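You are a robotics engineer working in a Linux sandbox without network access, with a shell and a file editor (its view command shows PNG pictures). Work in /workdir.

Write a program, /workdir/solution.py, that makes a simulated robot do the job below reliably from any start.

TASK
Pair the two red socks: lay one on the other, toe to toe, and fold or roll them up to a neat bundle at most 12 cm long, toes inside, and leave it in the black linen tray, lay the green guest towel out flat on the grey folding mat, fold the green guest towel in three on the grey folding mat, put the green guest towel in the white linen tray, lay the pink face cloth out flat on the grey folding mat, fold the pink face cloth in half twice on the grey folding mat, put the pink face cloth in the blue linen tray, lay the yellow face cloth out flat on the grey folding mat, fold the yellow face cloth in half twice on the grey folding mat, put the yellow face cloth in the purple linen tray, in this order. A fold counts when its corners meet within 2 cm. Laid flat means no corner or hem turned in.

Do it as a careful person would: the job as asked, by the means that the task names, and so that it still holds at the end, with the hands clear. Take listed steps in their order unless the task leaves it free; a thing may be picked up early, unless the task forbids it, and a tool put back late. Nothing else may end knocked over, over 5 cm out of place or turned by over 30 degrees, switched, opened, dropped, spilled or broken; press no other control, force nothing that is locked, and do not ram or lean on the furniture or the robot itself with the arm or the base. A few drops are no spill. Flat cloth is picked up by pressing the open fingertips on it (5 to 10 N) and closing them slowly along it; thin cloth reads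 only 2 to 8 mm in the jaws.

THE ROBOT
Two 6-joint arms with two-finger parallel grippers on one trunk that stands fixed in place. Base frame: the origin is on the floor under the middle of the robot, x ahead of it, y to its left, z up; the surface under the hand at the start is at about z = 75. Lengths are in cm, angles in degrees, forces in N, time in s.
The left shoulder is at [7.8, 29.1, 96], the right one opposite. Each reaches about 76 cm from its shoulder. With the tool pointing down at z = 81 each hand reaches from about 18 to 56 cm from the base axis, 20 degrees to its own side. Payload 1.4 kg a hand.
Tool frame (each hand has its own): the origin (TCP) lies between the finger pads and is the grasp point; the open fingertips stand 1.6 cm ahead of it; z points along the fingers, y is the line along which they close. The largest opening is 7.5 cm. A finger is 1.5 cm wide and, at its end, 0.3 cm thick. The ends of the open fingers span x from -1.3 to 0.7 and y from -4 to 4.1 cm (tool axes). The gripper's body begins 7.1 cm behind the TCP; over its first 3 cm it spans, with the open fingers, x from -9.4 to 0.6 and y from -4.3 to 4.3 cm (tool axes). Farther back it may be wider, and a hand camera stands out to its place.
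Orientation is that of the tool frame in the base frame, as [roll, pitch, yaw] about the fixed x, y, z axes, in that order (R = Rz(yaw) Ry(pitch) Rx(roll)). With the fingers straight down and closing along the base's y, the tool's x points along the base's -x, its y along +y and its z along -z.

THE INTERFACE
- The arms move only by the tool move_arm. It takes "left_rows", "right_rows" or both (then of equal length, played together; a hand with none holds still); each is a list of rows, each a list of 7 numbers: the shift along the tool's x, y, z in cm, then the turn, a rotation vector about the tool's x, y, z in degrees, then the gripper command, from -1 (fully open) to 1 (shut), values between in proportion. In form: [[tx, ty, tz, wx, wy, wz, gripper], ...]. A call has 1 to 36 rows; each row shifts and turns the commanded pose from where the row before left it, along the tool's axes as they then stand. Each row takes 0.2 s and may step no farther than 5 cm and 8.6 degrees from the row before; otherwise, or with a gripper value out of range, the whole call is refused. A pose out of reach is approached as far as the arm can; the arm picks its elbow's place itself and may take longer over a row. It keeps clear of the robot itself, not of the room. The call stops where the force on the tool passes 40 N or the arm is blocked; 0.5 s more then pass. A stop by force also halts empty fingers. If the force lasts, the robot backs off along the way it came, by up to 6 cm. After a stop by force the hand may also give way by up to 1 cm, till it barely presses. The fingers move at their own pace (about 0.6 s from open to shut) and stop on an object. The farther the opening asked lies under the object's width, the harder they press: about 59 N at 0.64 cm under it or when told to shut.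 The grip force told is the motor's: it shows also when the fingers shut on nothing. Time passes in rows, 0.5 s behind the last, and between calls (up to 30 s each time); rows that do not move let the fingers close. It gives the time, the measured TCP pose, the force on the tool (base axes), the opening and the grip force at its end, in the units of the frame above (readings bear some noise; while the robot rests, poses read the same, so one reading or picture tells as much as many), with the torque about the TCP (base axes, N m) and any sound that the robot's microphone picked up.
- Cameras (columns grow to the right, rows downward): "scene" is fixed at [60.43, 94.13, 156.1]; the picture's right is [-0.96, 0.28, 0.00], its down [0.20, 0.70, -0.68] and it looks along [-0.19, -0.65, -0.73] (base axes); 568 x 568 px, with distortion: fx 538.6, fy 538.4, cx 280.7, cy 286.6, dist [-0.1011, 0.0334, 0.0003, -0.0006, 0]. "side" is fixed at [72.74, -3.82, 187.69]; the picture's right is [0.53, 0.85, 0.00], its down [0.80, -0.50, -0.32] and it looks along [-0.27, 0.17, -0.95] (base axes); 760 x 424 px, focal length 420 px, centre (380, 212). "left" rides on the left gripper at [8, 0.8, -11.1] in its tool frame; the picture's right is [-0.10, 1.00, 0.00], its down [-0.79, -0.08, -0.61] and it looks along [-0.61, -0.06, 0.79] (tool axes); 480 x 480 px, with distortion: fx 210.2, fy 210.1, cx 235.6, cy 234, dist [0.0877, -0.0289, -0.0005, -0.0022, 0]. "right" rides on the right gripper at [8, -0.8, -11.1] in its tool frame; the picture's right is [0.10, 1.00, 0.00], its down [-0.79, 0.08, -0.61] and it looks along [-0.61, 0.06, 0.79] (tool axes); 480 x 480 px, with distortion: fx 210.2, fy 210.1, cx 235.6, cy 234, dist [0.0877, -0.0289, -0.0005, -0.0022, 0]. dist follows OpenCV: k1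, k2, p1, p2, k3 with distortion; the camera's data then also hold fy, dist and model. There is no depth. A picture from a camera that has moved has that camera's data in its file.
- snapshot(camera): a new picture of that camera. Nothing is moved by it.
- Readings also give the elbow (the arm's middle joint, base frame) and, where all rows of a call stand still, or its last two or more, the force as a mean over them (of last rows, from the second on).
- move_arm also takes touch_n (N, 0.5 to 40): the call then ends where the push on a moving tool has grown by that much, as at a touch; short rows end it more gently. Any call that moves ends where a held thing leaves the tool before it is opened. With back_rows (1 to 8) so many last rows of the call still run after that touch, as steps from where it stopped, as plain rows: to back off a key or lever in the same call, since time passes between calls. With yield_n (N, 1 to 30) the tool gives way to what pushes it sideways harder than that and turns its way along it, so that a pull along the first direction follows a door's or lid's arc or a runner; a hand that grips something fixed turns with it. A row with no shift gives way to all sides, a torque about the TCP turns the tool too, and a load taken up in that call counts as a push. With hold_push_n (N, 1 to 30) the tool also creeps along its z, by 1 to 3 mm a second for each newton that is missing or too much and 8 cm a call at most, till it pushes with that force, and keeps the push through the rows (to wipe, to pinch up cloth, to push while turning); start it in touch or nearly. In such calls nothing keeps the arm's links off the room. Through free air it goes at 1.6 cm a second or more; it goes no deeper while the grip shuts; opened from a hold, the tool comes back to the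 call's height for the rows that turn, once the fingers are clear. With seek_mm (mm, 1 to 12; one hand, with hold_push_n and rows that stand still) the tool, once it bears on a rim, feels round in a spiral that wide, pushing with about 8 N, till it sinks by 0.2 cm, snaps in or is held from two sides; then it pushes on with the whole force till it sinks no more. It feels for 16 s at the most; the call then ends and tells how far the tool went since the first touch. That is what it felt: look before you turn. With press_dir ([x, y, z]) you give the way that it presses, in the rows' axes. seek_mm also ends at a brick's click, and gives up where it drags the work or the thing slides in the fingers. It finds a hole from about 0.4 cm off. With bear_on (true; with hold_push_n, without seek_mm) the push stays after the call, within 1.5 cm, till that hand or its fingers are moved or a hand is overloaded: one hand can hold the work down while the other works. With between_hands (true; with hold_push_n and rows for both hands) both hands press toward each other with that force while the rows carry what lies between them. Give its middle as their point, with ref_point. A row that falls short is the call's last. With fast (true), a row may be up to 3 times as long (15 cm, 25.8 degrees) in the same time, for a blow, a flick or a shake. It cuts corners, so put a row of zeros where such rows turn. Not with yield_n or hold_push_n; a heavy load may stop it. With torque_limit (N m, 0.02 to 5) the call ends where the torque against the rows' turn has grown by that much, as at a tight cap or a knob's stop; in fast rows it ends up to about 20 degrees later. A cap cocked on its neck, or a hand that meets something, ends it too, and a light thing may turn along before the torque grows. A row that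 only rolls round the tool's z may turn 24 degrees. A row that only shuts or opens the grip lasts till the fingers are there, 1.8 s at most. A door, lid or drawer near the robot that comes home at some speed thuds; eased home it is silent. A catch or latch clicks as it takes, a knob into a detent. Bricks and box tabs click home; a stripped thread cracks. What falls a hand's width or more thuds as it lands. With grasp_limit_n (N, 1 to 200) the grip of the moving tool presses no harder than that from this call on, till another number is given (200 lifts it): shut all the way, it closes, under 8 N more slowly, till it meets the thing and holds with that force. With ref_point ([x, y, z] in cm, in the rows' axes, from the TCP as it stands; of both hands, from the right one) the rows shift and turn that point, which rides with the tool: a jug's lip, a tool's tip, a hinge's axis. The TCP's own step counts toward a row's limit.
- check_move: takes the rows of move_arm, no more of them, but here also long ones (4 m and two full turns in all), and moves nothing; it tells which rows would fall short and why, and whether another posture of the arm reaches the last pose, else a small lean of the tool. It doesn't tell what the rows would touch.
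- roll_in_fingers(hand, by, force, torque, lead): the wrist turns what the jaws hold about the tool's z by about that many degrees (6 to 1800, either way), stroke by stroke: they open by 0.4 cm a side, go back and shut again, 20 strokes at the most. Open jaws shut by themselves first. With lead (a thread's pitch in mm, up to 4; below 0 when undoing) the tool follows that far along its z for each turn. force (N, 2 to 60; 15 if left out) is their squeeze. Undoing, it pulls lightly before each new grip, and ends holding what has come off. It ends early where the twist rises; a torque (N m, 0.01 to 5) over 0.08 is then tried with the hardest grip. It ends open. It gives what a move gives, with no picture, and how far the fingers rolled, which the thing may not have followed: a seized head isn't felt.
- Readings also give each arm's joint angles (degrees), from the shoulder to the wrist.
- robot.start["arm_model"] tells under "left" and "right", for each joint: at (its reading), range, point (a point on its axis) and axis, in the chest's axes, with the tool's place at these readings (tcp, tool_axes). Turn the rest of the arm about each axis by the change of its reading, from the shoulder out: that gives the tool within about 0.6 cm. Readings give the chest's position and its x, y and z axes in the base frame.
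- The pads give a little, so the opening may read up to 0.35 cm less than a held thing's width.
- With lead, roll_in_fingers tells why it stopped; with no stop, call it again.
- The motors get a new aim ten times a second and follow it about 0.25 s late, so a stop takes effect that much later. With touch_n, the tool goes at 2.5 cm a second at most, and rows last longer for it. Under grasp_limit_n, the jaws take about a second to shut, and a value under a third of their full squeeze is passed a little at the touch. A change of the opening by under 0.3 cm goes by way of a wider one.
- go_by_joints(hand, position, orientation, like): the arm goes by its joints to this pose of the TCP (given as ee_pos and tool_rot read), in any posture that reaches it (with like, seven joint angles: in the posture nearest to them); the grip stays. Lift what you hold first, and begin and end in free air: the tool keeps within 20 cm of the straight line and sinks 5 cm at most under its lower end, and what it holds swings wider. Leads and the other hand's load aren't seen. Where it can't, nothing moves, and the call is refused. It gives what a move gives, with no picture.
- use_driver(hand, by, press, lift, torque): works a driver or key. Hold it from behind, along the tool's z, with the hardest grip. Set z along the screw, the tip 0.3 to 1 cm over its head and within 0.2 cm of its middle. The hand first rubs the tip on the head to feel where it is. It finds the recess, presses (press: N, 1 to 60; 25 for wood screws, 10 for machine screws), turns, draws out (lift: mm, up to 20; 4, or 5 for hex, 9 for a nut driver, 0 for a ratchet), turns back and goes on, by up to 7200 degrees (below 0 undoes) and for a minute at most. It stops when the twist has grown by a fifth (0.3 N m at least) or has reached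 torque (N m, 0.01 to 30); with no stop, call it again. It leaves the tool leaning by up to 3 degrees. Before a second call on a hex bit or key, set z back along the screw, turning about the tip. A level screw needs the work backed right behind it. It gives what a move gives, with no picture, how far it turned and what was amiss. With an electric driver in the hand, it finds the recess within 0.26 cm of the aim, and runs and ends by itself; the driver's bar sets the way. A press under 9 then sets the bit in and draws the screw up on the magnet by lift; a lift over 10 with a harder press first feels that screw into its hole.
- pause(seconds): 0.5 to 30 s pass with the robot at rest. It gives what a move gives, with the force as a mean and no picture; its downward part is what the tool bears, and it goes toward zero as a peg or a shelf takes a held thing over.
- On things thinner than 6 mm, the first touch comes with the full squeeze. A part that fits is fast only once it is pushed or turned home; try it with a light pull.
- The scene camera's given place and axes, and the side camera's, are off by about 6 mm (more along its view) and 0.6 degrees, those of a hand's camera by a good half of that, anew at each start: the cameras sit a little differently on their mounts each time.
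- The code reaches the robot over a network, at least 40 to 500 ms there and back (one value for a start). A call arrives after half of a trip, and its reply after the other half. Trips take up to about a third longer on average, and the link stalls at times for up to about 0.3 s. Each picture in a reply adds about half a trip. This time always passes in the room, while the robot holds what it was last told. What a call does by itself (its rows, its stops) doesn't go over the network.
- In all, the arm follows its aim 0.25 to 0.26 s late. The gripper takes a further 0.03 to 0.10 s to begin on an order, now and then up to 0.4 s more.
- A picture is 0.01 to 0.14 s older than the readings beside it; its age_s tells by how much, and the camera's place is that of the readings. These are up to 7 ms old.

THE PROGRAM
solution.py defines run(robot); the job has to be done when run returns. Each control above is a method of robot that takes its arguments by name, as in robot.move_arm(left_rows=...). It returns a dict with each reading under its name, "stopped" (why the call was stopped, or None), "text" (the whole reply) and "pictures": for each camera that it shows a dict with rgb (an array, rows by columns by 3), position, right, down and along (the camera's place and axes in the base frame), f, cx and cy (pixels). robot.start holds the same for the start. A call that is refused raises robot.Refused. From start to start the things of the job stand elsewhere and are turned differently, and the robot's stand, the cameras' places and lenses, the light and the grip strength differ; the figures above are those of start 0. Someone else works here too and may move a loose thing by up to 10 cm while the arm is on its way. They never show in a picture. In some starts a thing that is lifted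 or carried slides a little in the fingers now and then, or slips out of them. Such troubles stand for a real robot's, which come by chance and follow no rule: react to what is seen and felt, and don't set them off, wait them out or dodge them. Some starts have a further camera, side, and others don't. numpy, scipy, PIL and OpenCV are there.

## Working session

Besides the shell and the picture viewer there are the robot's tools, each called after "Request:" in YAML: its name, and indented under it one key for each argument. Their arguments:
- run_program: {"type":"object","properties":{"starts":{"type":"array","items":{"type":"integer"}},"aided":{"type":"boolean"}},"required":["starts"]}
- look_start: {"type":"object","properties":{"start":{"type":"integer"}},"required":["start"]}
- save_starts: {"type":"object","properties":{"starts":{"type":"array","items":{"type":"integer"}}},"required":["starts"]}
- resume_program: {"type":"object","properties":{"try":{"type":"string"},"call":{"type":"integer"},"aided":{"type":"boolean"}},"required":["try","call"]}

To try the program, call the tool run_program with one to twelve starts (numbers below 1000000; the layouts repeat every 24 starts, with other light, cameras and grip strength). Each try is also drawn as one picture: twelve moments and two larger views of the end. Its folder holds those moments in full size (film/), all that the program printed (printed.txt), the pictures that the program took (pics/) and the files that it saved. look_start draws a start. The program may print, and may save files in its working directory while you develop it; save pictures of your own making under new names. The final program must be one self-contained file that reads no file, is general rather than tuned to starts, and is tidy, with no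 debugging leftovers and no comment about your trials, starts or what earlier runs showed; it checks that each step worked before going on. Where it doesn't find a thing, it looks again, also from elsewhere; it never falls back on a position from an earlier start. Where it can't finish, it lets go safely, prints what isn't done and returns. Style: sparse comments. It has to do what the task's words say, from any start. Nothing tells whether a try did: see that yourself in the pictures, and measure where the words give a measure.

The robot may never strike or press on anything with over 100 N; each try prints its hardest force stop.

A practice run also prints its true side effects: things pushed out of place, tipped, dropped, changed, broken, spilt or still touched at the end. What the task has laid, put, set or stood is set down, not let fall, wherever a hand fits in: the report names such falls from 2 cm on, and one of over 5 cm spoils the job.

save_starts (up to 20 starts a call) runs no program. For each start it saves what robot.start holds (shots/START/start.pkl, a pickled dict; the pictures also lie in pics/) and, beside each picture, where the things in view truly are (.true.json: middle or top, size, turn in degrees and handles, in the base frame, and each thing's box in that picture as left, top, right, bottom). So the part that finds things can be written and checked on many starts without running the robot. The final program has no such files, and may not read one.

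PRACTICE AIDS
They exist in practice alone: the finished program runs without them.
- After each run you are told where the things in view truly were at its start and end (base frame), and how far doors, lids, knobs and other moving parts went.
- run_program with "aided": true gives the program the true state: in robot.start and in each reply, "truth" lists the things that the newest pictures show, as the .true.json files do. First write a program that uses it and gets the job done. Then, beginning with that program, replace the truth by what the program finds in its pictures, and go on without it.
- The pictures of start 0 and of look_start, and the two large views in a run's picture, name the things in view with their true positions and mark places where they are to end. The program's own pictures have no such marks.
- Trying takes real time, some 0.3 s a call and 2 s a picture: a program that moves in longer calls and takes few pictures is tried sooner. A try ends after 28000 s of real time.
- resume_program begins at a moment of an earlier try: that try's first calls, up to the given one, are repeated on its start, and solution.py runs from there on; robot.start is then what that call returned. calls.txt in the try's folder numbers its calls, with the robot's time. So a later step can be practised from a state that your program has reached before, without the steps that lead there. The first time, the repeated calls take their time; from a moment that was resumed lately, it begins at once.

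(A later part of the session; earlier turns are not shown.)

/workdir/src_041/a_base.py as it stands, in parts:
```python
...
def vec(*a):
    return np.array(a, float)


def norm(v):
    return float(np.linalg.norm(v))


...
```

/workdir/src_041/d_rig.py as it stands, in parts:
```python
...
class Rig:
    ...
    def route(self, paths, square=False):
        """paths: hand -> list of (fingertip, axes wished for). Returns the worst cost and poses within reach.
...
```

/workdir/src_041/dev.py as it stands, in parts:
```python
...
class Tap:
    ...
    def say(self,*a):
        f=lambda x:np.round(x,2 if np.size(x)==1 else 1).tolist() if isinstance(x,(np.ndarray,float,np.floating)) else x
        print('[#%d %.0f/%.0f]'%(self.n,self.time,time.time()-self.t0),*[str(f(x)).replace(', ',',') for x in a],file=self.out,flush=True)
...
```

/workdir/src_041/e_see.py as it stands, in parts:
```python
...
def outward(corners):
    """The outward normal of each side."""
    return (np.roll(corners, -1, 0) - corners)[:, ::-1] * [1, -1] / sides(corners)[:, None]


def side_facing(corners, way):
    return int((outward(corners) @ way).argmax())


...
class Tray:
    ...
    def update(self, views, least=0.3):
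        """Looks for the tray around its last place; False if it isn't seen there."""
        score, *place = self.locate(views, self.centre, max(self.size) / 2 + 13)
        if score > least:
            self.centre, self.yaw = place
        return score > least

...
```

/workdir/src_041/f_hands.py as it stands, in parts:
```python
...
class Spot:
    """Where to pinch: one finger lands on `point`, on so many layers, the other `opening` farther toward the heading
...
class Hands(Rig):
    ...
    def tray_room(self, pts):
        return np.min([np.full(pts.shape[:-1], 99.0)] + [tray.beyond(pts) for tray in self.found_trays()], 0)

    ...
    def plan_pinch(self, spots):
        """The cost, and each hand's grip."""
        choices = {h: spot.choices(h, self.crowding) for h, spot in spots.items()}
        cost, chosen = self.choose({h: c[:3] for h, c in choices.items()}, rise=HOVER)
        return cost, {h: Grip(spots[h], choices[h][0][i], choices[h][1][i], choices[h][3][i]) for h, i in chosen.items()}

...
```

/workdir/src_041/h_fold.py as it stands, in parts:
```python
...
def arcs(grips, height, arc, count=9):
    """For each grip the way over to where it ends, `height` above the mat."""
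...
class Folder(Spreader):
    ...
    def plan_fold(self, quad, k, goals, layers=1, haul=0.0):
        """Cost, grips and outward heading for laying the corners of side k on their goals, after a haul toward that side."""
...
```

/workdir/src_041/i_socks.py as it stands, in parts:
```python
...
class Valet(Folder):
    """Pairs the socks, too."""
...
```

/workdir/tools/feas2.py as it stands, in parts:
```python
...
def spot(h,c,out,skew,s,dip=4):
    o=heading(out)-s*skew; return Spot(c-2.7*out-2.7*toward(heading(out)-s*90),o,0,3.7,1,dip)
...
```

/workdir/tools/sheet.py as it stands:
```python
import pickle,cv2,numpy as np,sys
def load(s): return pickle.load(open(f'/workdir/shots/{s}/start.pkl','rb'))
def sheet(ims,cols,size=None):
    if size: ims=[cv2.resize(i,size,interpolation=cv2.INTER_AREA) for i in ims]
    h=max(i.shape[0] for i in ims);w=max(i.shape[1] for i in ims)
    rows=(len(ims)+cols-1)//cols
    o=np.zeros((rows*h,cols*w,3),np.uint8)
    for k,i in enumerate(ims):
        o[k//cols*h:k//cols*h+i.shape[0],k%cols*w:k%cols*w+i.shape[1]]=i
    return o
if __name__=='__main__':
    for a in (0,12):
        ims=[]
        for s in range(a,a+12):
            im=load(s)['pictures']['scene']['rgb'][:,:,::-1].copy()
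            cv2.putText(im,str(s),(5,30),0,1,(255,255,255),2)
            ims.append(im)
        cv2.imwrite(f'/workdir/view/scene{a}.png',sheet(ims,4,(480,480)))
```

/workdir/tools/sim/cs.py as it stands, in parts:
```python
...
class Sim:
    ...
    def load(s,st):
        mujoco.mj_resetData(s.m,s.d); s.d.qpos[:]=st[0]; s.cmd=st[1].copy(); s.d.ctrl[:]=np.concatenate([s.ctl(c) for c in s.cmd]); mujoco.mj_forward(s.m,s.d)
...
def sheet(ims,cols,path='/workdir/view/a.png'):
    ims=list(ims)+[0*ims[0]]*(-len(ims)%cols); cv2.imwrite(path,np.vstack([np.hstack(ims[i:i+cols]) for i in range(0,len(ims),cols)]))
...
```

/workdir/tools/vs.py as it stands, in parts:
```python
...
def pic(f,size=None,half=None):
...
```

View /workdir/view/a.png

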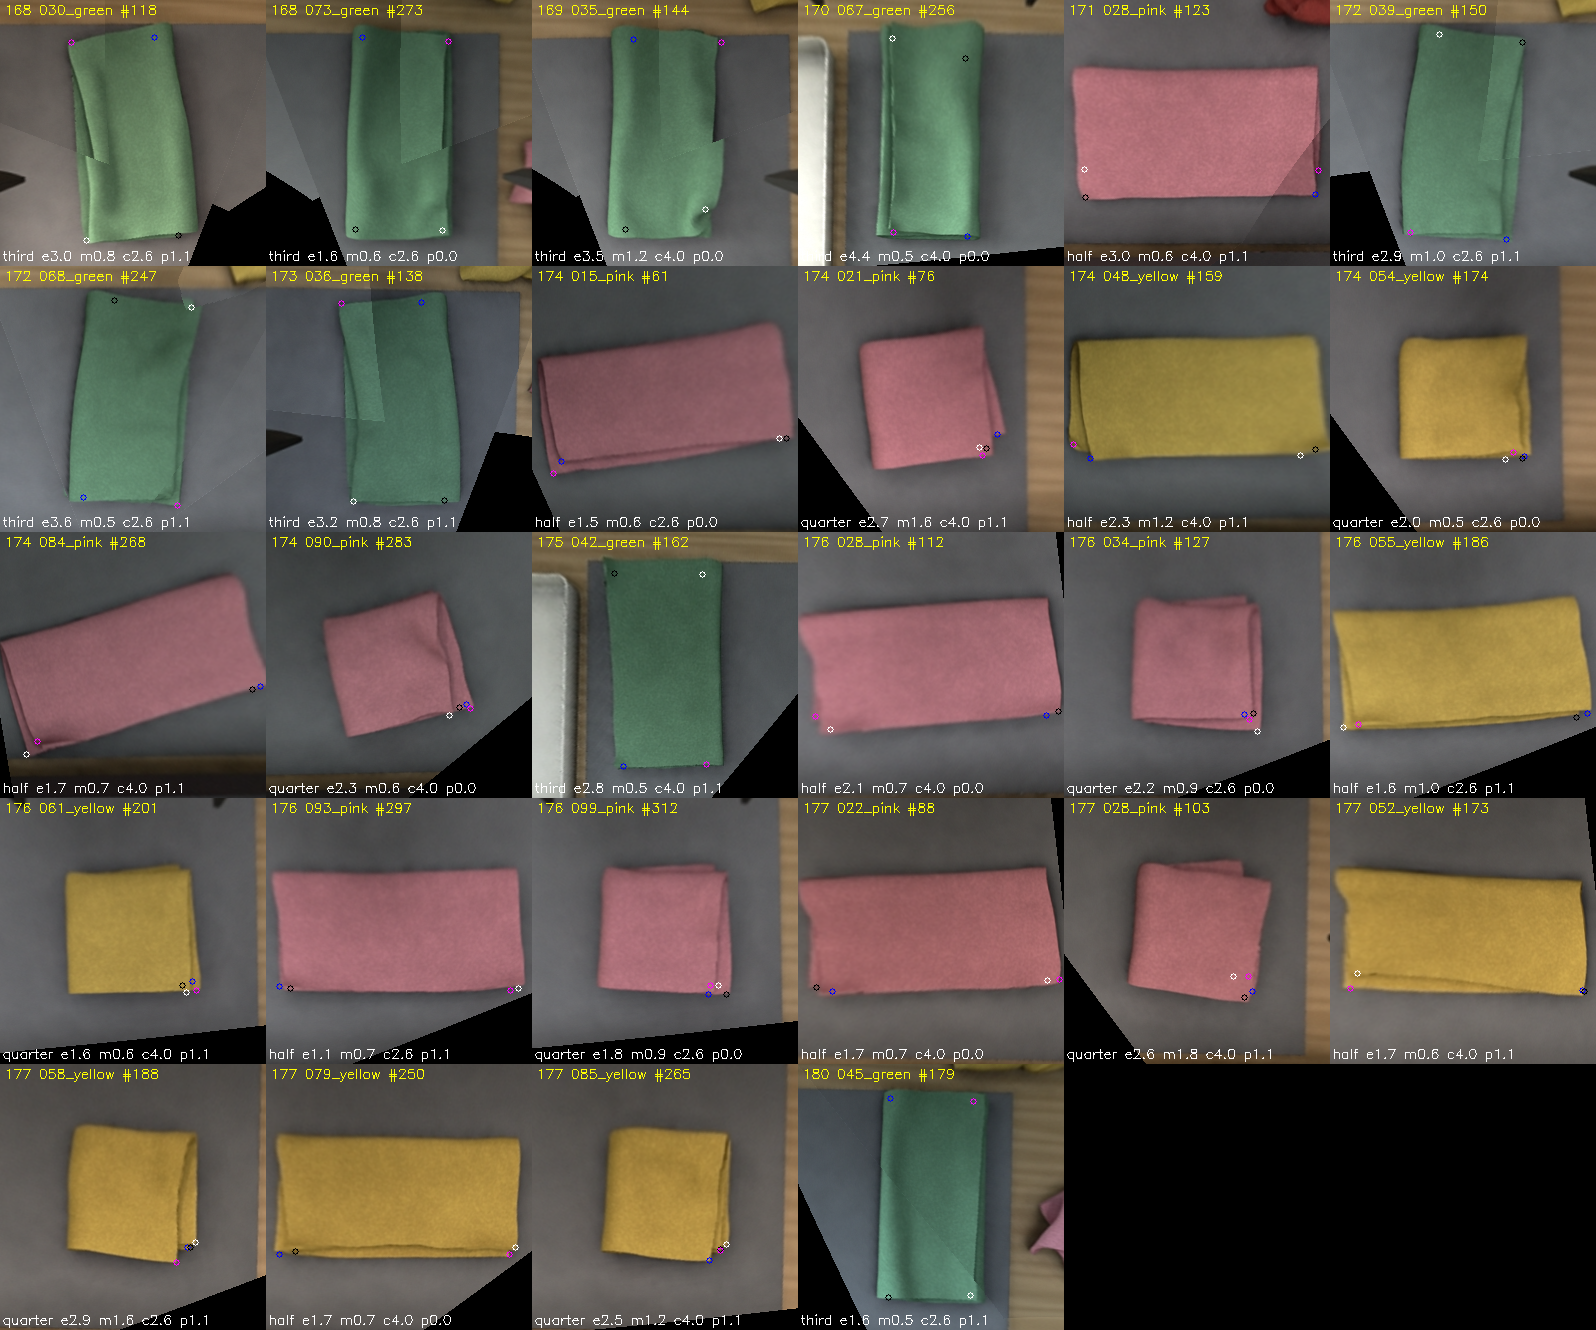

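```bash
cd /workdir && export OMP_NUM_THREADS=1 && grep -hE "placed|handle| in |UPSET|NOTE (stowed|again)" runs/041_start17[467]/say.txt | cut -c1-200; python3 - <<'E'
import sys,glob,json
sys.path.insert(0,'/workdir/tools')
from vs import *
ims=[]
for run in sorted(glob.glob('/workdir/runs/041_start17[467]')):
    R=[json.loads(l) for l in open(run+'/res.jsonl')]
    for r in R:
        if r['what']=='stowed':
            ims.append(pic(glob.glob(run+'/v/%03d_*.pkl'%r['k'])[0],400,12))
            ims.append(pic(glob.glob(run+'/v/%03d_*.pkl'%(r['k']+1))[0],400))
cv2.imwrite('/workdir/view/a.png',sheet(ims,4))
E
```

```text
[#80 216/1139] handle 96.99 40.0 -7.41
[#91 245/1271] in [0.2,-0.3,0.4] [-0.6,-1.6,1.2] 1.82
[#95 251/1306] NOTE stowed False [12.6,13.5,14.3,12.6] misfit 1.4 off 2.04 err 3.12 0.27 79.4 [[22.3,44.4,77.4],[21.1,45.4,76.5],[19.8,45.6,76.0],[20.3,46.8,78.1]]
[#95 251/1306] placed -0.32 -0.73 0.21
[#178 472/2159] handle 89.94 40.0 -0.84
[#182 483/2181]    ! stopped in row 9 (left hand): the force on the tool passed its limit at 40 N (the readings are from after the stop); the commanded pose is now the measured one
[#186 490/2198] NOTE again True [11.7,12.9,12.0,12.6] misfit 0.6 off 0.7 err None 0.26 78.8 [[24.1,-15.1,76.7],[23.9,-14.9,76.2],[23.8,-13.1,75.7],[24.6,-14.0,77.6]]
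[#186 490/2198] handle 91.48 40.0 -0.66
[#197 519/2321] in [-0.0,-0.2,0.2] [-1.3,-2.8,0.9] 1.28
[#205 531/2363] NOTE stowed True [11.8,12.7,13.7,12.2] misfit 0.82 off 1.45 err 1.65 0.26 78.6 [[39.8,44.5,78.1],[39.3,44.5,77.5],[38.9,45.0,76.1],[39.7,46.1,78.0]]
[#205 531/2363] placed -1.33 -1.0 0.15
[#287 735/3269] handle 94.64 40.0 -14.15
[#291 745/3289]    ! stopped in row 8 (left hand): the force on the tool passed its limit at 40 N (the readings are from after the stop); the commanded pose is now the measured one
[#295 752/3302] NOTE again True [12.2,13.5,12.6,12.9] misfit 0.68 off 1.21 err None 0.28 79.5 [[24.3,-11.6,76.1],[24.0,-10.8,75.6],[23.1,-9.8,77.7],[23.9,-12.0,76.5]]
[#295 752/3302] handle 94.77 40.0 -14.08
[#131 295/1414] handle 88.05 40.0 1.56
[#142 319/1542] in [0.0,-0.1,0.4] [-0.3,-0.5,0.3] 1.03
[#146 324/1565] NOTE stowed True [12.2,13.5,13.1,12.8] misfit 0.67 off 1.28 err 2.06 0.29 79.7 [[22.1,35.7,75.7],[22.9,34.6,77.3],[21.3,34.7,77.6],[21.6,36.2,77.6]]
[#146 324/1565] placed -0.78 -0.58 -0.44
[#205 428/1995] handle 91.51 40.0 -2.35
[#209 437/2013]    ! stopped in row 10 (left hand): the force on the tool passed its limit at 40 N (the readings are from after the stop); the commanded pose is now the measured one
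[#213 444/2028] NOTE again True [11.7,13.1,12.7,12.5] misfit 0.86 off 0.88 err None 0.28 79.5 [[27.2,-22.0,76.1],[26.8,-20.9,75.6],[26.0,-21.3,77.1],[26.2,-22.4,76.3]]
[#213 444/2028] handle 91.57 40.0 -2.61
[#217 452/2043]    ! stopped in row 9 (left hand): the force on the tool passed its limit at 40 N (the readings are from after the stop); the commanded pose is now the measured one
[#221 459/2060] NOTE again True [11.7,13.2,12.7,12.5] misfit 0.86 off 0.94 err None 0.28 79.5 [[27.2,-22.0,76.1],[26.8,-20.9,75.6],[26.0,-21.3,77.1],[26.2,-22.4,76.3]]
[#221 459/2060] handle 90.6 40.0 -2.65
[#232 484/2183] in [0.3,-0.2,0.4] [-1.7,-0.8,2.0] 0.98
[#236 488/2204] NOTE stowed True [13.4,12.6,12.0,11.7] misfit 0.63 off 1.16 err 2.4 0.28 79.7 [[39.0,35.1,76.3],[38.7,35.8,75.7],[38.2,36.8,77.5],[38.9,34.5,77.2]]
[#236 488/2204] placed -1.19 -0.22 -0.35
[#316 644/2900] handle 87.32 40.0 1.3
[#320 653/2917]    ! stopped in row 10 (left hand): the force on the tool passed its limit at 40 N (the readings are from after the stop); the commanded pose is now the measured one
[#324 659/2933] NOTE again True [13.8,13.4,12.7,12.3] misfit 0.93 off 1.57 err None 0.29 79.5 [[25.3,-21.2,77.2],[25.3,-23.0,76.1],[26.2,-22.2,76.0],[26.2,-21.4,75.6]]
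[#324 659/2933] handle 87.43 40.0 1.29
[#335 683/3052] in [0.1,0.1,0.4] [0.3,-1.3,0.5] 1.1
[#339 688/3075] NOTE stowed False [11.9,14.2,13.0,12.4] misfit 0.71 off 1.98 err 2.62 0.27 80.1 [[21.1,37.1,77.5],[21.4,34.5,78.1],[21.6,34.6,76.8],[21.4,35.9,75.7]]
[#339 688/3075] placed -1.34 -0.82 0.1
[#45 126/580]    ! stopped in row 13 (left hand): the held thing left the tool; the commanded pose is now the measured one
[#107 269/1144] handle 85.06 40.0 5.56
[#118 295/1256] in [-0.1,-0.2,0.6] [-0.8,-0.2,1.3] 1.26
[#122 301/1283] NOTE stowed True [12.1,13.8,13.7,13.3] misfit 0.8 off 1.57 err 2.38 0.28 80.0 [[21.1,33.1,78.6],[20.5,34.2,78.2],[21.4,34.5,75.7],[22.7,33.3,78.4]]
[#122 301/1283] placed -1.4 0.03 0.71
[#192 464/1941] handle 87.36 40.0 1.23
[#203 491/2049] in [0.1,-0.1,0.3] [-0.2,0.0,2.5] 1.73
[#207 496/2076] NOTE stowed False [13.0,13.4,13.0,12.9] misfit 1.35 off 1.12 err 3.75 0.27 80.0 [[40.2,33.5,77.8],[41.1,33.2,79.1],[40.9,34.3,78.6],[38.4,35.8,77.4]]
[#207 496/2076] placed -2.08 -1.16 1.02
[#209 499/2083] UPSET the yellow face cloth isn't in its tray
[#269 635/2640] handle 86.43 40.0 1.74
[#280 662/2762] in [0.3,-0.3,0.7] [1.0,0.4,1.0] 1.12
[#284 667/2789] NOTE stowed True [13.2,13.2,12.2,12.8] misfit 1.12 off 0.92 err 3.08 0.26 80.2 [[38.3,36.0,77.1],[39.6,34.4,77.1],[40.1,33.5,78.1],[39.5,33.6,75.7]]
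[#284 667/2789] placed -1.69 -0.46 0.25
```

View /workdir/view/a.png

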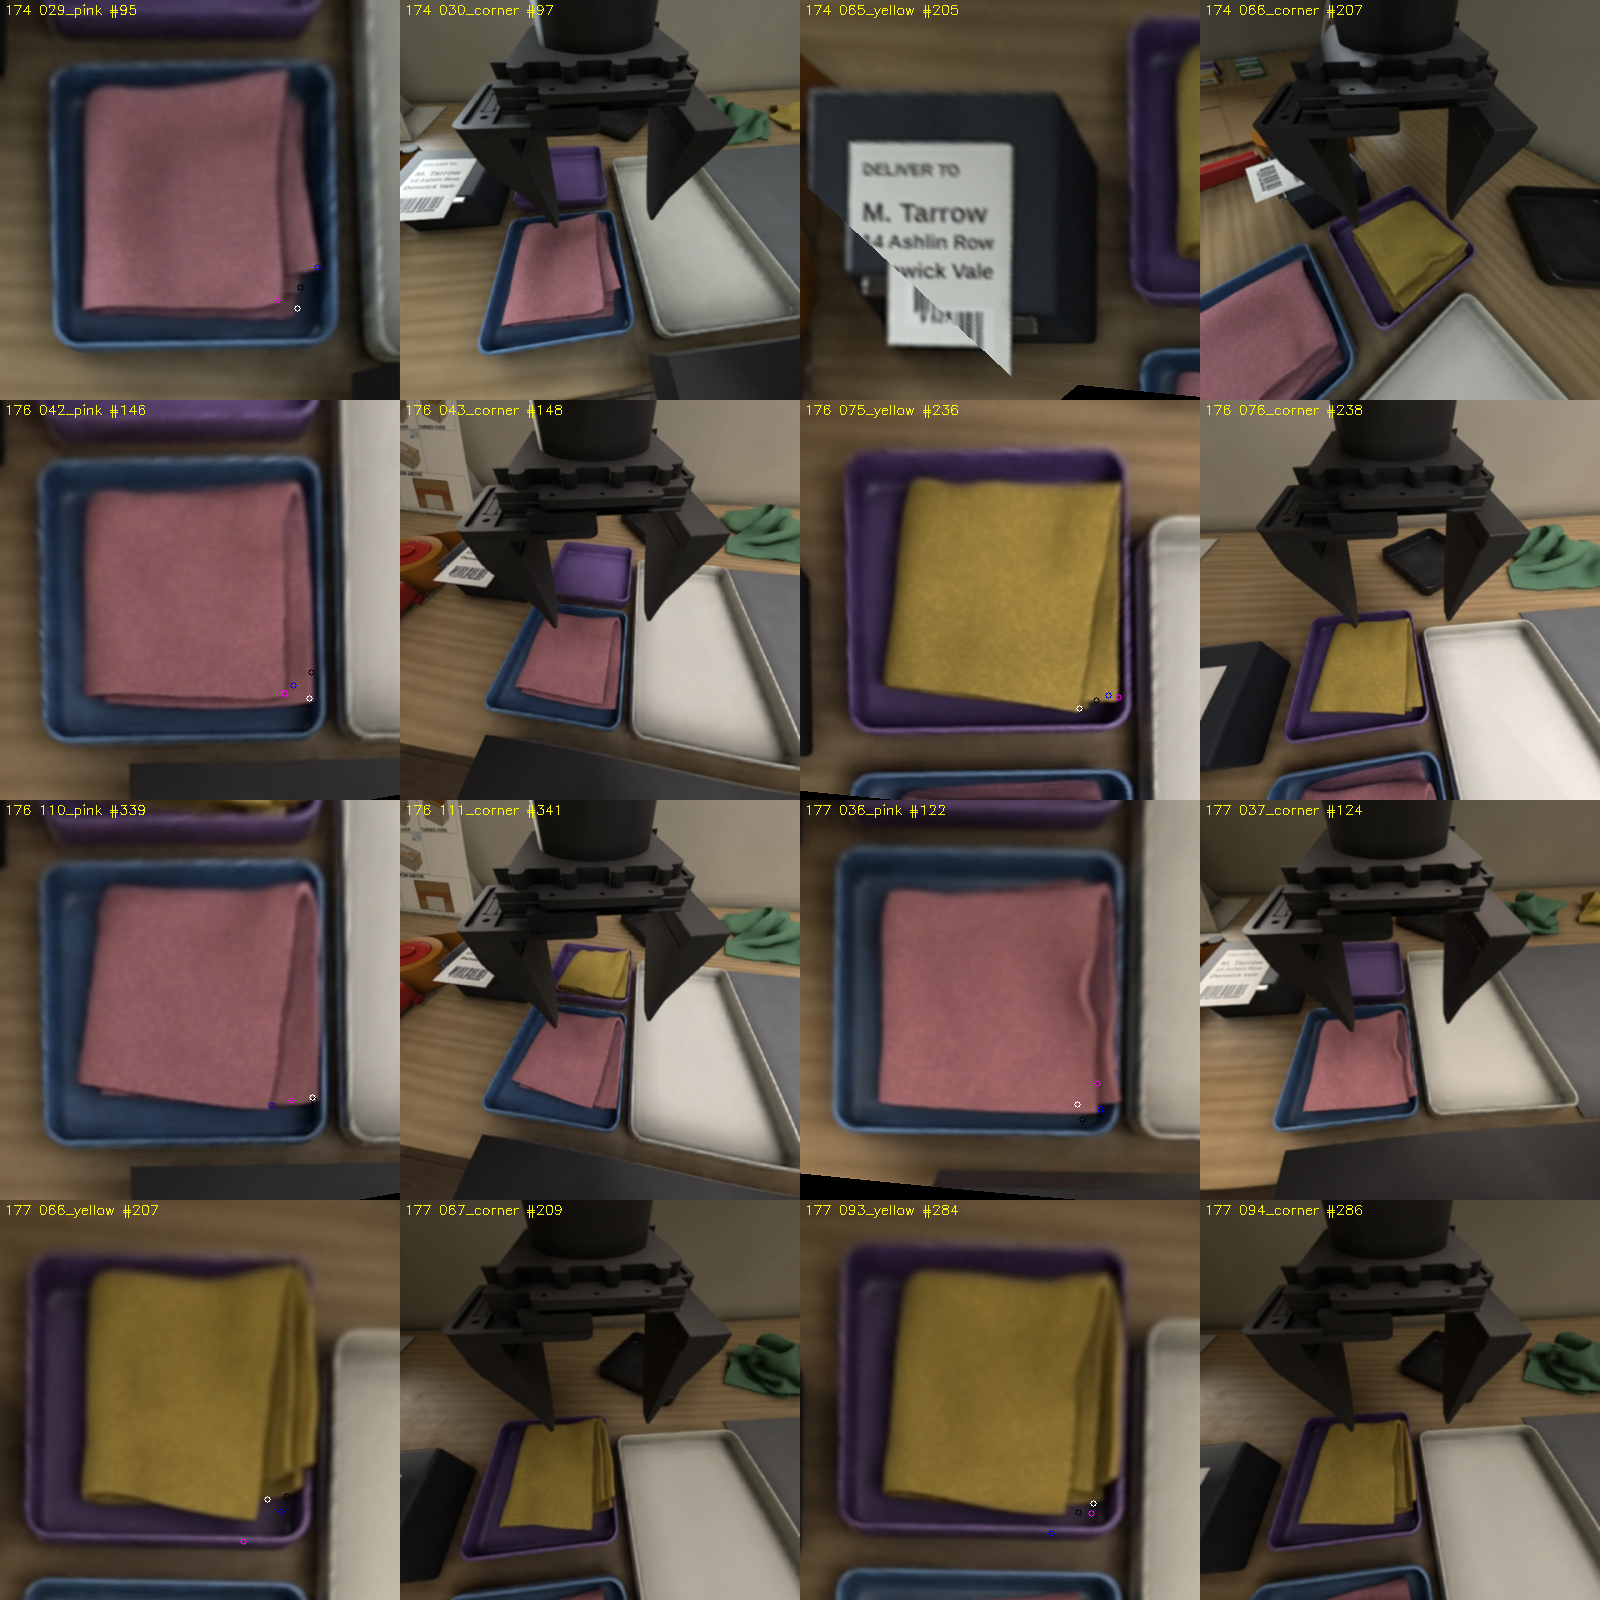

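```bash
cd /workdir && export OMP_NUM_THREADS=1 && sed -n '/#205 428/,/#232 484/p' runs/041_start176/say.txt | cut -c1-230 | grep -v NOTE; python3 - <<'E'
import pickle,numpy as np,glob
np.set_printoptions(precision=2,suppress=True,linewidth=200)
for run in sorted(glob.glob('/workdir/runs/04[01]_start*')):
    L=[]
    try: f=open(run+'/log.pkl','rb')
    except: continue
    while True:
        try: L.append(pickle.load(f))
        except Exception: break
    for i,(n,kw,r,t) in enumerate(L):
        if 'press_dir' in kw:
            h='left' if 'left_rows' in kw else 'right'; p0=np.array(L[i-1][2][h+'_ee_pos']); 
            print(run[-12:],i+1,h[0],'d',np.array(r[h+'_ee_pos'])-p0,'p',p0.round(0),'F',r[h+'_contact_force'],'F0',L[i-1][2][h+'_contact_force'],'slide %.1f'%np.linalg.norm(np.array(kw[h+'_rows'])[:,:3].sum(0)),(r['stopped'] or '')[:17], np.round(r[h+'_joint angles']))
E
```

```text
[#205 428/1995] tray purple True [44.2,42.6] 1.0 [-0.8,0.7]
[#205 428/1995] PLAN stow 0.1 ['left'] [0.0,1.0] {'sbite': 4.3,'sdip': 20.0,'ahead': 0.3,'hdip': 4.0}
[#205 428/1995] handle 91.51 40.0 -2.35
[#207 433/2004] close left [0.0,0.0] 0.0 yaw/lean 1.51 40.0
[#208 434/2007] down [32.2,-10.3,77.5] [0.5,0.6,0.0]
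[#209 437/2013]    ! stopped in row 10 (left hand): the force on the tool passed its limit at 40 N (the readings are from after the stop); the commanded pose is now the measured one
[#209 437/2013] TRACK slid spread 1.8 [[-4.7,-10.6,-1.3],[-5.1,-9.5,-1.8],[-5.9,-9.9,-0.3],[-5.7,-11.0,-1.1]]
[#210 437/2014] shut [31.9,-11.3,77.4] [-0.5,-0.4,1.4] 6.0 0.0
[#213 444/2028] PLAN stow 0.11 ['left'] [0.0,1.0] {'sbite': 4.3,'sdip': 20.0,'ahead': 0.3,'hdip': 4.0}
[#213 444/2028] handle 91.57 40.0 -2.61
[#215 448/2037] close left [0.0,0.0] 0.0 yaw/lean 1.57 40.0
[#216 450/2039] down [31.9,-10.6,77.5] [-0.5,-0.2,0.4]
[#217 452/2043]    ! stopped in row 9 (left hand): the force on the tool passed its limit at 40 N (the readings are from after the stop); the commanded pose is now the measured one
[#217 452/2043] TRACK slid spread 1.8 [[-4.6,-11.0,-1.2],[-5.0,-9.9,-1.7],[-5.8,-10.3,-0.2],[-5.6,-11.4,-1.0]]
[#218 452/2045] shut [31.8,-11.0,77.3] [0.5,-0.9,1.1] 5.98 0.1
[#221 459/2060] PLAN stow 0.1 ['left'] [0.0,1.0] {'sbite': 4.3,'sdip': 20.0,'ahead': 0.3,'hdip': 4.0}
[#221 459/2060] handle 90.6 40.0 -2.65
[#223 464/2071] close left [0.0,0.0] 0.0 yaw/lean 0.6 40.0
[#224 466/2074] down [31.9,-10.4,77.6] [0.1,-0.9,0.7]
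[#225 468/2082] TRACK slid spread 1.8 [[-4.7,-8.5,-1.9],[-5.1,-7.4,-2.3],[-6.0,-7.8,-0.8],[-5.7,-8.9,-1.6]]
[#227 474/2113] shut [32.0,-13.7,77.9] [-0.0,0.4,0.2] 0.97 12.5
[#227 474/2113] TRACK shut spread 1.9 [[-4.8,-8.6,-1.9],[-5.2,-7.4,-2.3],[-6.1,-7.8,-0.8],[-5.9,-9.0,-1.6]]
[#231 480/2163] recheck True [0.4,-0.1] [-0.5,0.6]
[#231 480/2163] TRACK hang spread 3.8 [[-4.6,0.3,-10.6],[-4.5,1.9,-10.6],[-5.3,-0.7,-8.0],[-4.6,-0.6,-10.7]]
[#232 484/2183] in [0.3,-0.2,0.4] [-1.7,-0.8,2.0] 0.98
040_start144 130 l d [ 0.   -3.53 -0.1 ] p [30. -2. 79.] F [1.4, 4.4, 8.0] F0 [-0.1, 0.2, 0.7] slide 3.5  [ 41.  37.   0. 117.  -3.  59.  47.]
040_start144 239 l d [ 0.   -2.06 -0.41] p [30. -1. 79.] F [0.1, 13.9, 17.0] F0 [-1.4, -0.6, 0.5] slide 2.5  [ 37.  35.   0. 121.  -3.  59.  45.]
040_start144 345 l d [ 0.02 -3.12 -0.42] p [30. -2. 79.] F [-0.4, 10.8, 13.6] F0 [-0.2, -0.3, -0.3] slide 3.5  [ 40.  37.   0. 116.  -3.  60.  48.]
040_start145 288 l d [ 0.12 -2.26  0.03] p [38.  4. 79.] F [0.2, 3.2, 3.9] F0 [-1.1, 0.6, 1.3] slide 2.6  [ 26.  39.   0. 111.   4.  58.  37.]
040_start146 128 r d [-0.36 -3.32  0.2 ] p [ 30. -19.  78.] F [0.0, 0.9, -0.6] F0 [0.4, 0.3, 4.0] slide 3.5  [ 30.  40.   0. 109.  54. 120.  44.]
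040_start146 210 r d [-0.69 -3.39  0.14] p [ 31. -19.  78.] F [0.4, 1.6, -1.0] F0 [1.9, 1.2, 2.3] slide 3.5  [ 28.  42.   0. 106.  58. 118.  48.]
040_start146 304 l d [ 0.19 -2.32 -0.02] p [ 30. -21.  79.] F [-0.5, 2.7, 3.1] F0 [-0.4, 1.2, -0.1] slide 2.5  [56. 58.  0. 76. 10. 70. 61.]
040_start146 407 r d [ 0.06 -3.4   0.08] p [ 30. -18.  78.] F [-0.5, 2.5, 3.1] F0 [0.5, 0.9, 4.9] slide 3.5  [ 34.  39.   0. 110.  52. 121.  40.]
040_start148 172 l d [-0.27 -2.3  -0.09] p [ 31. -10.  80.] F [-1.2, 3.4, 3.8] F0 [-1.5, 0.2, 0.5] slide 2.5  [ 47.  45.   0. 100.   4.  62.  56.]
040_start148 305 l d [-0.18 -2.34 -0.28] p [ 28. -13.  80.] F [-0.8, 1.1, 0.1] F0 [-0.4, -0.5, 0.3] slide 2.5  [ 52.  43.   0. 103.  -2.  66.  63.]
040_start149 212 l d [ 0.28  1.4  -0.13] p [38.  4. 79.] F [-1.6, -5.9, 5.1] F0 [-0.2, 0.0, 4.8] slide 2.5  [ 50.  57.   0.  73.  61. 130.  38.]
040_start151 308 r d [-0.19  2.41 -0.1 ] p [37. -2. 79.] F [-0.4, 0.1, 0.3] F0 [-0.6, -0.2, -0.3] slide 2.6  [ 29.  40.   0. 109.   6.  56.  34.]
040_start156 138 l d [-0.13 -3.19 -0.25] p [31.  3. 79.] F [0.4, 10.1, 15.2] F0 [-0.8, 0.9, 0.6] slide 3.4  [ 33.  36.   0. 118.   5.  55.  39.]
040_start156 154 l d [-0.23 -0.89 -0.08] p [31.  2. 79.] F [0.8, 1.5, 2.6] F0 [-0.9, 0.0, 0.6] slide 3.4 stopped in row 8  [ 32.  36.   0. 117.   9.  54.  35.]
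040_start156 162 l d [-0.34 -3.32 -0.13] p [31.  1. 79.] F [0.2, 2.4, 4.5] F0 [0.2, 0.2, -0.3] slide 3.4  [ 35.  38.   0. 114.   7.  55.  38.]
040_start156 252 l d [-0.13 -2.31 -0.19] p [31.  4. 79.] F [-0.3, 9.6, 11.5] F0 [-0.3, -0.5, -0.2] slide 2.5  [ 30.  34.   0. 122.   5.  54.  37.]
040_start156 345 l d [ 0.08 -2.25  0.02] p [30.  4. 79.] F [0.0, -0.3, -0.6] F0 [0.0, 0.1, 0.2] slide 2.5  [ 31.  31.   0. 127.  -2.  58.  44.]
040_start156 361 l d [ 0.04 -0.53 -0.14] p [31.  3. 79.] F [0.9, -0.9, 0.6] F0 [-1.6, 0.5, 1.6] slide 3.5 stopped in row 8  [ 30.  32.   0. 126.   0.  56.  41.]
040_start156 369 l d [ 0.13 -3.22  0.2 ] p [30.  3. 79.] F [0.5, 0.3, 0.4] F0 [0.3, 0.0, 0.6] slide 3.5  [ 34.  33.   0. 124.  -1.  58.  46.]
040_start157 127 l d [ 0.11 -3.39 -0.31] p [30. -0. 79.] F [-1.7, 3.7, 5.0] F0 [0.4, 0.4, 0.3] slide 3.5  [ 39.  35.   0. 120.  -3.  60.  50.]
040_start157 233 l d [ 0.27 -3.38  0.52] p [31. -0. 79.] F [0.6, -0.4, -0.3] F0 [-0.3, -0.9, 0.9] slide 3.5  [ 38.  34.   0. 120.  -3.  62.  52.]
040_start157 328 l d [-0.07 -2.35 -0.24] p [31. -2. 79.] F [-1.4, 0.1, 1.1] F0 [0.2, -0.1, 0.6] slide 2.5  [ 38.  38.   0. 113.   3.  59.  45.]
040_start161 248 l d [ 0.12 -2.28  0.03] p [ 32. -29.  80.] F [-1.0, 3.1, 2.8] F0 [-2.3, 3.4, 3.1] slide 2.5  [60. 80.  0. 30. 31. 73. 67.]
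040_start163 106 l d [ 0.44 -2.28  0.52] p [30.  9. 78.] F [-0.2, 0.2, -0.3] F0 [0.3, -0.1, 0.9] slide 2.5  [ 24.  27.   0. 131.   2.  57.  37.]
040_start163 123 l d [ 0.46 -1.75 -0.15] p [31.  7. 78.] F [0.9, 1.8, 4.2] F0 [0.0, 0.0, 0.2] slide 3.5 stopped in row 10 [ 26.  29.   0. 131.  -3.  60.  46.]
040_start163 199 l d [-0.02 -2.44 -0.19] p [31.  8. 78.] F [-1.2, 2.7, 3.4] F0 [0.2, 0.6, -0.2] slide 2.4  [ 26.  32.   0. 125.   7.  55.  30.]
040_start163 276 l d [-0.09 -3.25 -0.36] p [31.  7. 78.] F [1.8, 8.9, 12.4] F0 [-0.8, 0.2, 1.1] slide 3.4  [ 28.  33.   0. 123.   7.  55.  32.]
040_start163 377 l d [-0.01 -2.39 -0.38] p [31.  9. 78.] F [-0.3, -0.1, 0.5] F0 [-0.5, -0.2, 1.1] slide 3.4 stopped in row 11 [ 24.  32.   0. 125.   9.  56.  31.]
040_start163 385 l d [ 0.15 -3.26 -0.26] p [31.  9. 78.] F [-1.2, 5.4, 9.2] F0 [0.0, -0.3, 0.6] slide 3.4  [ 25.  32.   0. 125.   7.  55.  31.]
040_start165 138 r d [ 0.01  2.47 -0.2 ] p [ 40. -13.  79.] F [-0.8, -0.1, 1.3] F0 [-0.3, -0.8, 0.2] slide 2.5  [ 13.  42.   0. 104.  24.  50.  16.]
040_start166 161 l d [ 0.   -2.45 -0.01] p [38.  3. 79.] F [-0.7, 0.0, 0.3] F0 [-1.2, 0.9, 1.2] slide 2.5  [ 27.  41.   0. 108.   7.  54.  32.]
041_start174 84 l d [ 0.23 -2.97 -0.29] p [30. -3. 80.] F [-0.1, 4.6, 6.7] F0 [0.7, 0.2, 1.4] slide 3.0  [ 42.  36.   0. 119.  -8.  63.  56.]
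041_start174 182 l d [-0.03 -0.38 -0.21] p [30. -3. 79.] F [1.1, 2.7, 3.1] F0 [-0.4, 0.2, 0.0] slide 3.0 stopped in row 9  [ 39.  34.   0. 120.  -2.  60.  46.]
041_start174 190 l d [-0.04 -3.26 -0.2 ] p [30. -3. 79.] F [0.2, 4.8, 8.1] F0 [-0.7, 1.2, 0.6] slide 3.4  [ 42.  36.   0. 118.  -5.  61.  51.]
041_start174 291 l d [-0.02 -0.36 -0.14] p [27.  1. 79.] F [0.9, 3.2, 3.5] F0 [-0.9, 0.1, 0.4] slide 3.0 stopped in row 8  [ 34.  30.   0. 129.  -0.  55.  43.]
041_start174 299 l d [-0.01 -3.33 -0.2 ] p [28.  2. 79.] F [-0.1, 3.6, 8.3] F0 [-0.2, -0.1, 0.1] slide 3.4  [ 37.  33.   0. 125.  -3.  54.  46.]
041_start176 135 l d [-0.18 -2.81  0.21] p [ 31. -10.  79.] F [-0.6, 0.8, 0.4] F0 [0.7, 0.3, 0.0] slide 3.0  [47. 46.  0. 97.  8. 61. 52.]
041_start176 209 l d [-0.27 -1.09 -0.06] p [31. -9. 79.] F [-0.5, -0.4, 1.4] F0 [0.5, 0.6, 0.0] slide 3.0 stopped in row 10 [ 46.  44.   0. 102.   7.  63.  54.]
041_start176 217 l d [-0.04 -0.46 -0.17] p [ 31. -10.  79.] F [0.5, -0.9, 1.1] F0 [-0.5, -0.2, 0.4] slide 3.4 stopped in row 9  [ 46.  43.   0. 103.   7.  64.  54.]
041_start176 225 l d [ 0.03 -3.12  0.3 ] p [ 31. -10.  79.] F [-0.8, 1.0, -0.1] F0 [0.1, -0.9, 0.7] slide 3.4  [47. 45.  0. 99.  6. 63. 55.]
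041_start176 320 l d [-0.1  -0.46 -0.38] p [ 31. -10.  79.] F [1.0, 0.7, 2.1] F0 [0.4, 0.5, -0.2] slide 3.0 stopped in row 10 [46. 46.  0. 98. 11. 62. 50.]
041_start176 328 l d [-0.24 -3.2   0.33] p [ 31. -10.  79.] F [-0.2, 1.3, 0.8] F0 [-0.5, 0.5, 0.3] slide 3.4  [48. 47.  0. 96.  8. 62. 52.]
041_start177 111 l d [-0.16 -2.84  0.  ] p [ 31. -10.  78.] F [-0.6, 0.7, 1.3] F0 [0.1, 0.5, 1.6] slide 3.0  [47. 50.  0. 91. 13. 62. 48.]
041_start177 196 l d [-0.07 -2.73 -0.39] p [32. -9. 78.] F [-0.5, 1.0, 0.2] F0 [0.9, -0.6, -0.3] slide 3.0  [45. 49.  0. 94. 12. 62. 48.]
041_start177 273 l d [-0.14 -2.59 -0.33] p [ 32. -10.  78.] F [-0.7, 3.6, 3.6] F0 [0.3, 0.0, -0.1] slide 3.0  [46. 51.  0. 90. 14. 62. 48.]
```

```bash
cd /workdir && export OMP_NUM_THREADS=1 && cat > /tmp/rp.py <<'E'
import sys,glob,json,pickle,re,numpy as np
np.set_printoptions(precision=1,suppress=True,linewidth=200)
G={}
src=''.join(open(f'/workdir/src/{n}.py').read()+'\n' for n in 'a_base b_view c_world d_rig e_see f_hands g_cloth h_fold i_socks j_job'.split())
exec(src,G); globals().update({k:v for k,v in G.items() if not k.startswith('__')})
class R:
    def __init__(s): s.start=pickle.load(open('/workdir/shots/0/start.pkl','rb'))
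    def vary(s,n,*o,**k): return o[0]
    def __getattr__(s,n): return lambda *a,**k:None
def setup(run,k):
    f=Valet(R()); d=pickle.load(open(glob.glob(run+'/v/%03d_*.pkl'%k)[0],'rb')); f.world.x[:3]=d['mat']
    l=open(run+'/say.txt').readline()
    T=d['T']; off=d['mat'][:2]-np.array(T['grey folding mat']['top'][:2])
    for c,n in {'black':'linen sock','white':'linen towel','blue':'linen pink','purple':'linen yellow'}.items():
        if n in T: f.trays[c].centre=np.array(T[n]['top'][:2])+off; f.trays[c].yaw=T[n]['yaw']+90*(c=='white')
    return f,d
if __name__=='__main__':
  for p in sys.argv[1:]:
    for run in sorted(glob.glob('/workdir/runs/%s_start*'%p)):
        try: Rr=[json.loads(l) for l in open(run+'/res.jsonl')]
        except Exception: continue
        for r in Rr:
            if r['what']=='part' and r['err']<4:
                f,d=setup(run,r['k']); quad=np.array(r['quad']); crease=np.array(r['way'])
                k=side_facing(quad,-crease); a,b,c,dd=np.roll(quad,-k,0); goals=np.array([dd,c])+outward(quad)[k]*0.4
                cost,grips,out=f.plan_fold(quad,k,goals)
                c1=f.plan_pinch({h:g.spot for h,g in grips.items()})[0]; c2=f.route(arcs(grips,1.2,0.6,3))[0]
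                print(r['no'],'mat',d['mat'][:3],'a',a,'b',b,'goals',goals[0],goals[1],'cost %.1f pinch %.1f route %.1f'%(cost,c1,c2),{h[0]:(g.spot.point,round(g.spot.turn/2)) for h,g in grips.items()},'tray room',f.tray_room(np.array([a,b])))
E
python3 /tmp/rp.py 041 040
```

```text
168 mat [34.2  7.2  0.2] a [48.  19.1] b [23.2 17.7] goals [51.1 -6.1] [ 25.4 -10.3] cost 3.6 pinch 1.6 route 0.3 {'l': (array([45.5, 16.4]), 10), 'r': (array([25.9, 15.2]), -60)} tray room [11.  12.5]
168 mat [34.   7.2  0.1] a [50.1 17.6] b [25.3 18.1] goals [51.5 -8.1] [25.3 -7.8] cost 3.2 pinch 1.0 route 0.5 {'l': (array([47.4, 15.1]), 10), 'r': (array([27.9, 15.4]), -60)} tray room [12.5 12.1]
169 mat [33.4  2.5  0.9] a [49.7 17.6] b [25.2 18.6] goals [51.3 -7.3] [25.2 -8.6] cost 3.3 pinch 1.1 route 0.4 {'l': (array([47. , 15.1]), 10), 'r': (array([27.7, 15.9]), -60)} tray room [7.8 5.9]
170 mat [ 32.9 -18.3  -0.7] a [ 22.4 -26.4] b [ 47.3 -27.6] goals [24.7  1.2] [50.7 -1.8] cost 21.7 pinch 20.0 route 0.4 {'l': (array([ 25.1, -23.9]), 60), 'r': (array([ 44.9, -24.9]), -10)} tray room [31.  30.1]
170 mat [ 32.8 -18.4  -0.9] a [ 23.1 -26.5] b [ 47.9 -26.3] goals [23.3 -2. ] [49.5 -1.5] cost 19.6 pinch 16.5 route 0.8 {'l': (array([ 25.7, -23.9]), 75), 'r': (array([ 45.3, -23.7]), -10)} tray room [31.  28.7]
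172 mat [33.4 -7.7  0.3] a [ 22.6 -16.7] b [ 47.6 -18.7] goals [22.6  9. ] [48.8  7.1] cost 14.8 pinch 13.1 route 0.3 {'l': (array([ 25.4, -14.3]), 60), 'r': (array([ 45.2, -15.9]), -10)} tray room [31.9 33.9]
172 mat [33.3 -7.6  0.2] a [ 23.2 -18. ] b [ 48.  -17.9] goals [22.2  9. ] [48.2  7.8] cost 14.2 pinch 12.5 route 0.4 {'l': (array([ 25.8, -15.4]), 60), 'r': (array([ 45.3, -15.3]), -10)} tray room [33.3 33.2]
173 mat [34.2 16.9 -1. ] a [48.3 25.1] b [23.5 25.4] goals [50.2 -0.1] [23.8 -2. ] cost 17.3 pinch 14.2 route 0.4 {'l': (array([45.7, 22.5]), 10), 'r': (array([26. , 22.8]), -75)} tray room [14.7 14.3]
175 mat [32.2 -8.1 -0.7] a [ 23.1 -18.7] b [ 48.1 -18.2] goals [22.7  8.7] [48.6  9.3] cost 14.8 pinch 13.0 route 0.4 {'l': (array([ 25.6, -16. ]), 60), 'r': (array([ 45.4, -15.6]), -10)} tray room [33.1 32.2]
175 mat [32.1 -8.2 -0.7] a [ 23.2 -18.3] b [ 47.9 -18. ] goals [22.8  7.7] [48.8  8.4] cost 14.2 pinch 12.5 route 0.4 {'l': (array([ 25.8, -15.6]), 60), 'r': (array([ 45.3, -15.5]), -10)} tray room [32.6 32. ]
180 mat [34.3 11.9 -1. ] a [49.2 20.7] b [24.5 20.8] goals [50.  -5.5] [23.5 -5.4] cost 3.5 pinch 1.4 route 0.4 {'l': (array([46.6, 18.1]), 10), 'r': (array([27.1, 18.2]), -60)} tray room [14.1 14. ]
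145 mat [33.3  2.7  1.1] a [49.3 17.7] b [24.6 17.9] goals [50.1 -8.1] [23.8 -8.7] cost 3.3 pinch 1.2 route 0.4 {'l': (array([46.7, 15.1]), 10), 'r': (array([27.2, 15.2]), -60)} tray room [7.6 7. ]
145 mat [33.2  2.8  1.3] a [49.1 17.9] b [24.1 16.8] goals [51.  -7.6] [25.2 -8.9] cost 3.1 pinch 1.0 route 0.3 {'l': (array([46.6, 15.2]), 10), 'r': (array([26.8, 14.3]), -60)} tray room [7.4 8.2]
149 mat [34.1 16.6 -1.2] a [48.9 25.8] b [23.9 24.8] goals [50.3 -0.1] [24.1 -1.3] cost 4.2 pinch 2.0 route 0.4 {'l': (array([46.4, 23.1]), 10), 'r': (array([26.6, 22.3]), -60)} tray room [13.8 15.2]
149 mat [34.1 16.6 -1.3] a [48.9 25.8] b [23.7 24.8] goals [50.2 -0.3] [24.3 -1.1] cost 5.5 pinch 2.0 route 0.4 {'l': (array([46.4, 23.1]), 10), 'r': (array([26.4, 22.3]), -75)} tray room [13.7 15.2]
151 mat [32.  -8.1 -0.7] a [ 23.6 -19.4] b [ 48.  -17.5] goals [22.5  8.6] [48.2  8.6] cost 6.3 pinch 2.6 route 0.5 {'l': (array([ 26. , -16.6]), 75), 'r': (array([ 45.2, -15.1]), -10)} tray room [34.6 32.7]
165 mat [ 34.  -18.1  -0.4] a [ 26.9 -27.9] b [ 51.6 -25.6] goals [25.6 -2.2] [51.  -0.3] cost 4.4 pinch 2.2 route 0.5 {'l': (array([ 29.3, -25. ]), 60), 'r': (array([ 48.8, -23.3]), -10)} tray room [29.4 25.7]
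166 mat [33.2  7.6  1.2] a [49.1 18.4] b [24.3 18.1] goals [50.8 -7.4] [25.  -8.6] cost 3.2 pinch 1.1 route 0.3 {'l': (array([46.6, 15.8]), 10), 'r': (array([26.9, 15.5]), -60)} tray room [12.1 12.4]
166 mat [33.2  7.6  1.4] a [48.  17.6] b [22.9 16.4] goals [50.1 -8.5] [ 24. -10.] cost 14.1 pinch 12.4 route 0.3 {'l': (array([45.5, 14.9]), 10), 'r': (array([25.6, 13.9]), -60)} tray room [12.9 14.2]
```

```bash
cd /workdir && export OMP_NUM_THREADS=1 && cat > /tmp/rp2.py <<'E'
exec(open('/tmp/rp.py').read().split("if __name__")[0])
run='/workdir/runs/041_start172'; r=[r for r in map(json.loads,open(run+'/res.jsonl')) if r['what']=='part'][0]
f,d=setup(run,r['k'])
for y in (-14,-18,-26.5):
  for x in (22,23,24):
    print('near corner',x,y)
    for inset in (2.6,4.0,5.5):
        row=[]
        for skew in (10,30,45,60,75):
            a=vec(x,y); b=vec(x+25,y); out=vec(0,-1)
            sa=Spot(a+vec(inset,2.6),-90-skew,6,min(2.6/math.cos(math.radians(skew)),inset/math.sin(math.radians(skew)))+1,1,4.0,a+vec(inset,23),2*skew,True)
            sb=Spot(b+vec(-2.6,2.6),-90+10,6,3.6,1,4.0,b+vec(-2.6,23),-20,True)
            row.append('%4.1f/%4.1f/%4.1f'%(f.plan_pinch({'left':sa})[0],f.plan_pinch({'left':sa,'right':sb})[0],f.plan_pinch({'right':sa,'left':sb})[0]))
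        print('  inset',inset,*row)
E
python3 /tmp/rp2.py
```

```text
near corner 22 -14
  inset 2.6  0.7/13.3/18.1 14.9/22.2/17.1 13.8/15.3/15.9 12.4/13.9/15.7 15.8/17.0/21.1
  inset 4.0 11.5/24.0/18.6 11.5/23.7/17.6  0.5/12.3/15.9  0.5/ 2.1/15.1 12.2/13.3/15.5
  inset 5.5  0.5/13.5/18.1 12.0/23.5/17.5  0.2/12.4/16.1  0.1/ 1.2/14.6  0.6/ 1.1/15.0
near corner 23 -14
  inset 2.6 12.7/22.6/18.7 12.7/21.6/17.8 10.9/18.9/16.5  0.4/ 1.8/15.8  0.8/ 2.1/15.5
  inset 4.0  0.4/13.1/18.1  0.4/12.9/17.5  0.3/12.4/16.6  0.2/ 1.6/15.6  0.6/ 0.9/15.4
  inset 5.5 11.4/23.8/18.3  0.6/12.9/17.7  0.3/12.2/16.9  0.1/ 0.9/15.3  0.3/ 0.7/15.4
near corner 24 -14
  inset 2.6  0.5/13.1/17.6  0.5/12.8/17.0  0.4/12.2/16.2  0.1/ 0.9/15.0  0.5/ 0.9/15.1
  inset 4.0 12.2/23.2/17.9 12.2/21.0/17.3  0.4/12.2/16.5  0.0/ 0.9/15.0  0.3/ 0.7/15.2
  inset 5.5  0.4/12.9/18.1  0.3/12.7/17.5  0.1/ 1.3/15.9  0.1/ 0.6/15.2  0.3/ 0.6/15.4
near corner 22 -18
  inset 2.6 25.1/27.3/62.4 21.0/22.3/61.0 20.6/22.1/60.1 17.1/18.5/60.0 17.3/18.5/71.2
  inset 4.0 18.3/28.5/62.3 24.0/28.4/61.5 16.6/24.8/60.3 13.9/15.2/59.8 13.6/14.8/59.8
  inset 5.5 17.6/30.6/62.7 22.2/23.6/62.0 16.7/17.8/60.6  0.5/ 1.7/59.9  0.9/ 1.7/59.7
near corner 23 -18
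  inset 2.6 20.2/28.4/64.8 20.3/21.8/64.1 18.0/19.4/62.7 12.2/13.4/62.4 12.2/13.4/62.4
  inset 4.0 19.9/27.9/65.2 24.4/25.6/64.3 14.8/20.1/63.2  0.6/ 2.0/62.7  0.8/ 1.4/62.4
  inset 5.5 12.6/25.6/65.2 17.5/19.0/64.4 11.8/13.1/63.9  0.6/ 1.0/62.9  0.5/ 1.0/62.7
near corner 24 -18
  inset 2.6 19.3/28.6/67.8 26.0/26.9/67.1 14.3/15.8/66.1  0.5/ 1.2/65.5  0.8/ 1.2/60.4
  inset 4.0 15.1/23.0/67.8 19.9/21.1/67.3 14.3/15.3/66.4  0.5/ 1.1/65.7  0.5/ 1.0/65.3
  inset 5.5 13.4/20.6/68.2 12.7/17.5/67.6  0.5/ 1.3/66.6  0.3/ 0.8/66.1  0.5/ 0.8/65.6
near corner 22 -26.5
  inset 2.6 44.4/58.9/105.9 39.7/52.8/102.0 38.3/50.6/101.8 22.9/25.4/102.1 20.4/22.3/113.8
  inset 4.0 44.8/59.4/105.8 39.1/51.6/102.1 31.2/33.1/101.8 21.2/22.6/101.9 17.3/18.7/102.3
  inset 5.5 37.2/51.4/103.1 34.3/36.1/102.1 23.7/24.9/101.7 15.0/15.8/101.7 14.4/15.0/102.0
near corner 23 -26.5
  inset 2.6 45.4/59.7/105.9 41.0/53.8/104.7 33.2/35.7/104.5 19.6/20.8/104.6 15.8/17.1/105.0
  inset 4.0 39.8/54.1/105.9 36.8/39.2/104.7 26.2/27.7/104.5 16.2/17.1/104.5 13.2/13.6/104.7
  inset 5.5 38.1/52.0/105.8 29.2/30.7/104.8 18.7/19.7/104.5  1.5/ 2.1/104.4  1.6/ 1.9/104.5
near corner 24 -26.5
  inset 2.6 41.8/56.3/108.4 36.8/49.1/107.5 28.2/29.9/107.2 14.5/15.3/107.3  2.0/ 2.3/107.5
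  inset 4.0 37.6/51.7/108.3 31.7/33.5/107.4 21.2/22.4/107.2  1.6/ 2.2/107.3  1.5/ 1.8/107.3
  inset 5.5 35.8/48.5/108.5 24.2/25.4/107.5 15.6/15.9/107.2  1.2/ 1.6/107.3  1.2/ 1.5/107.3
```

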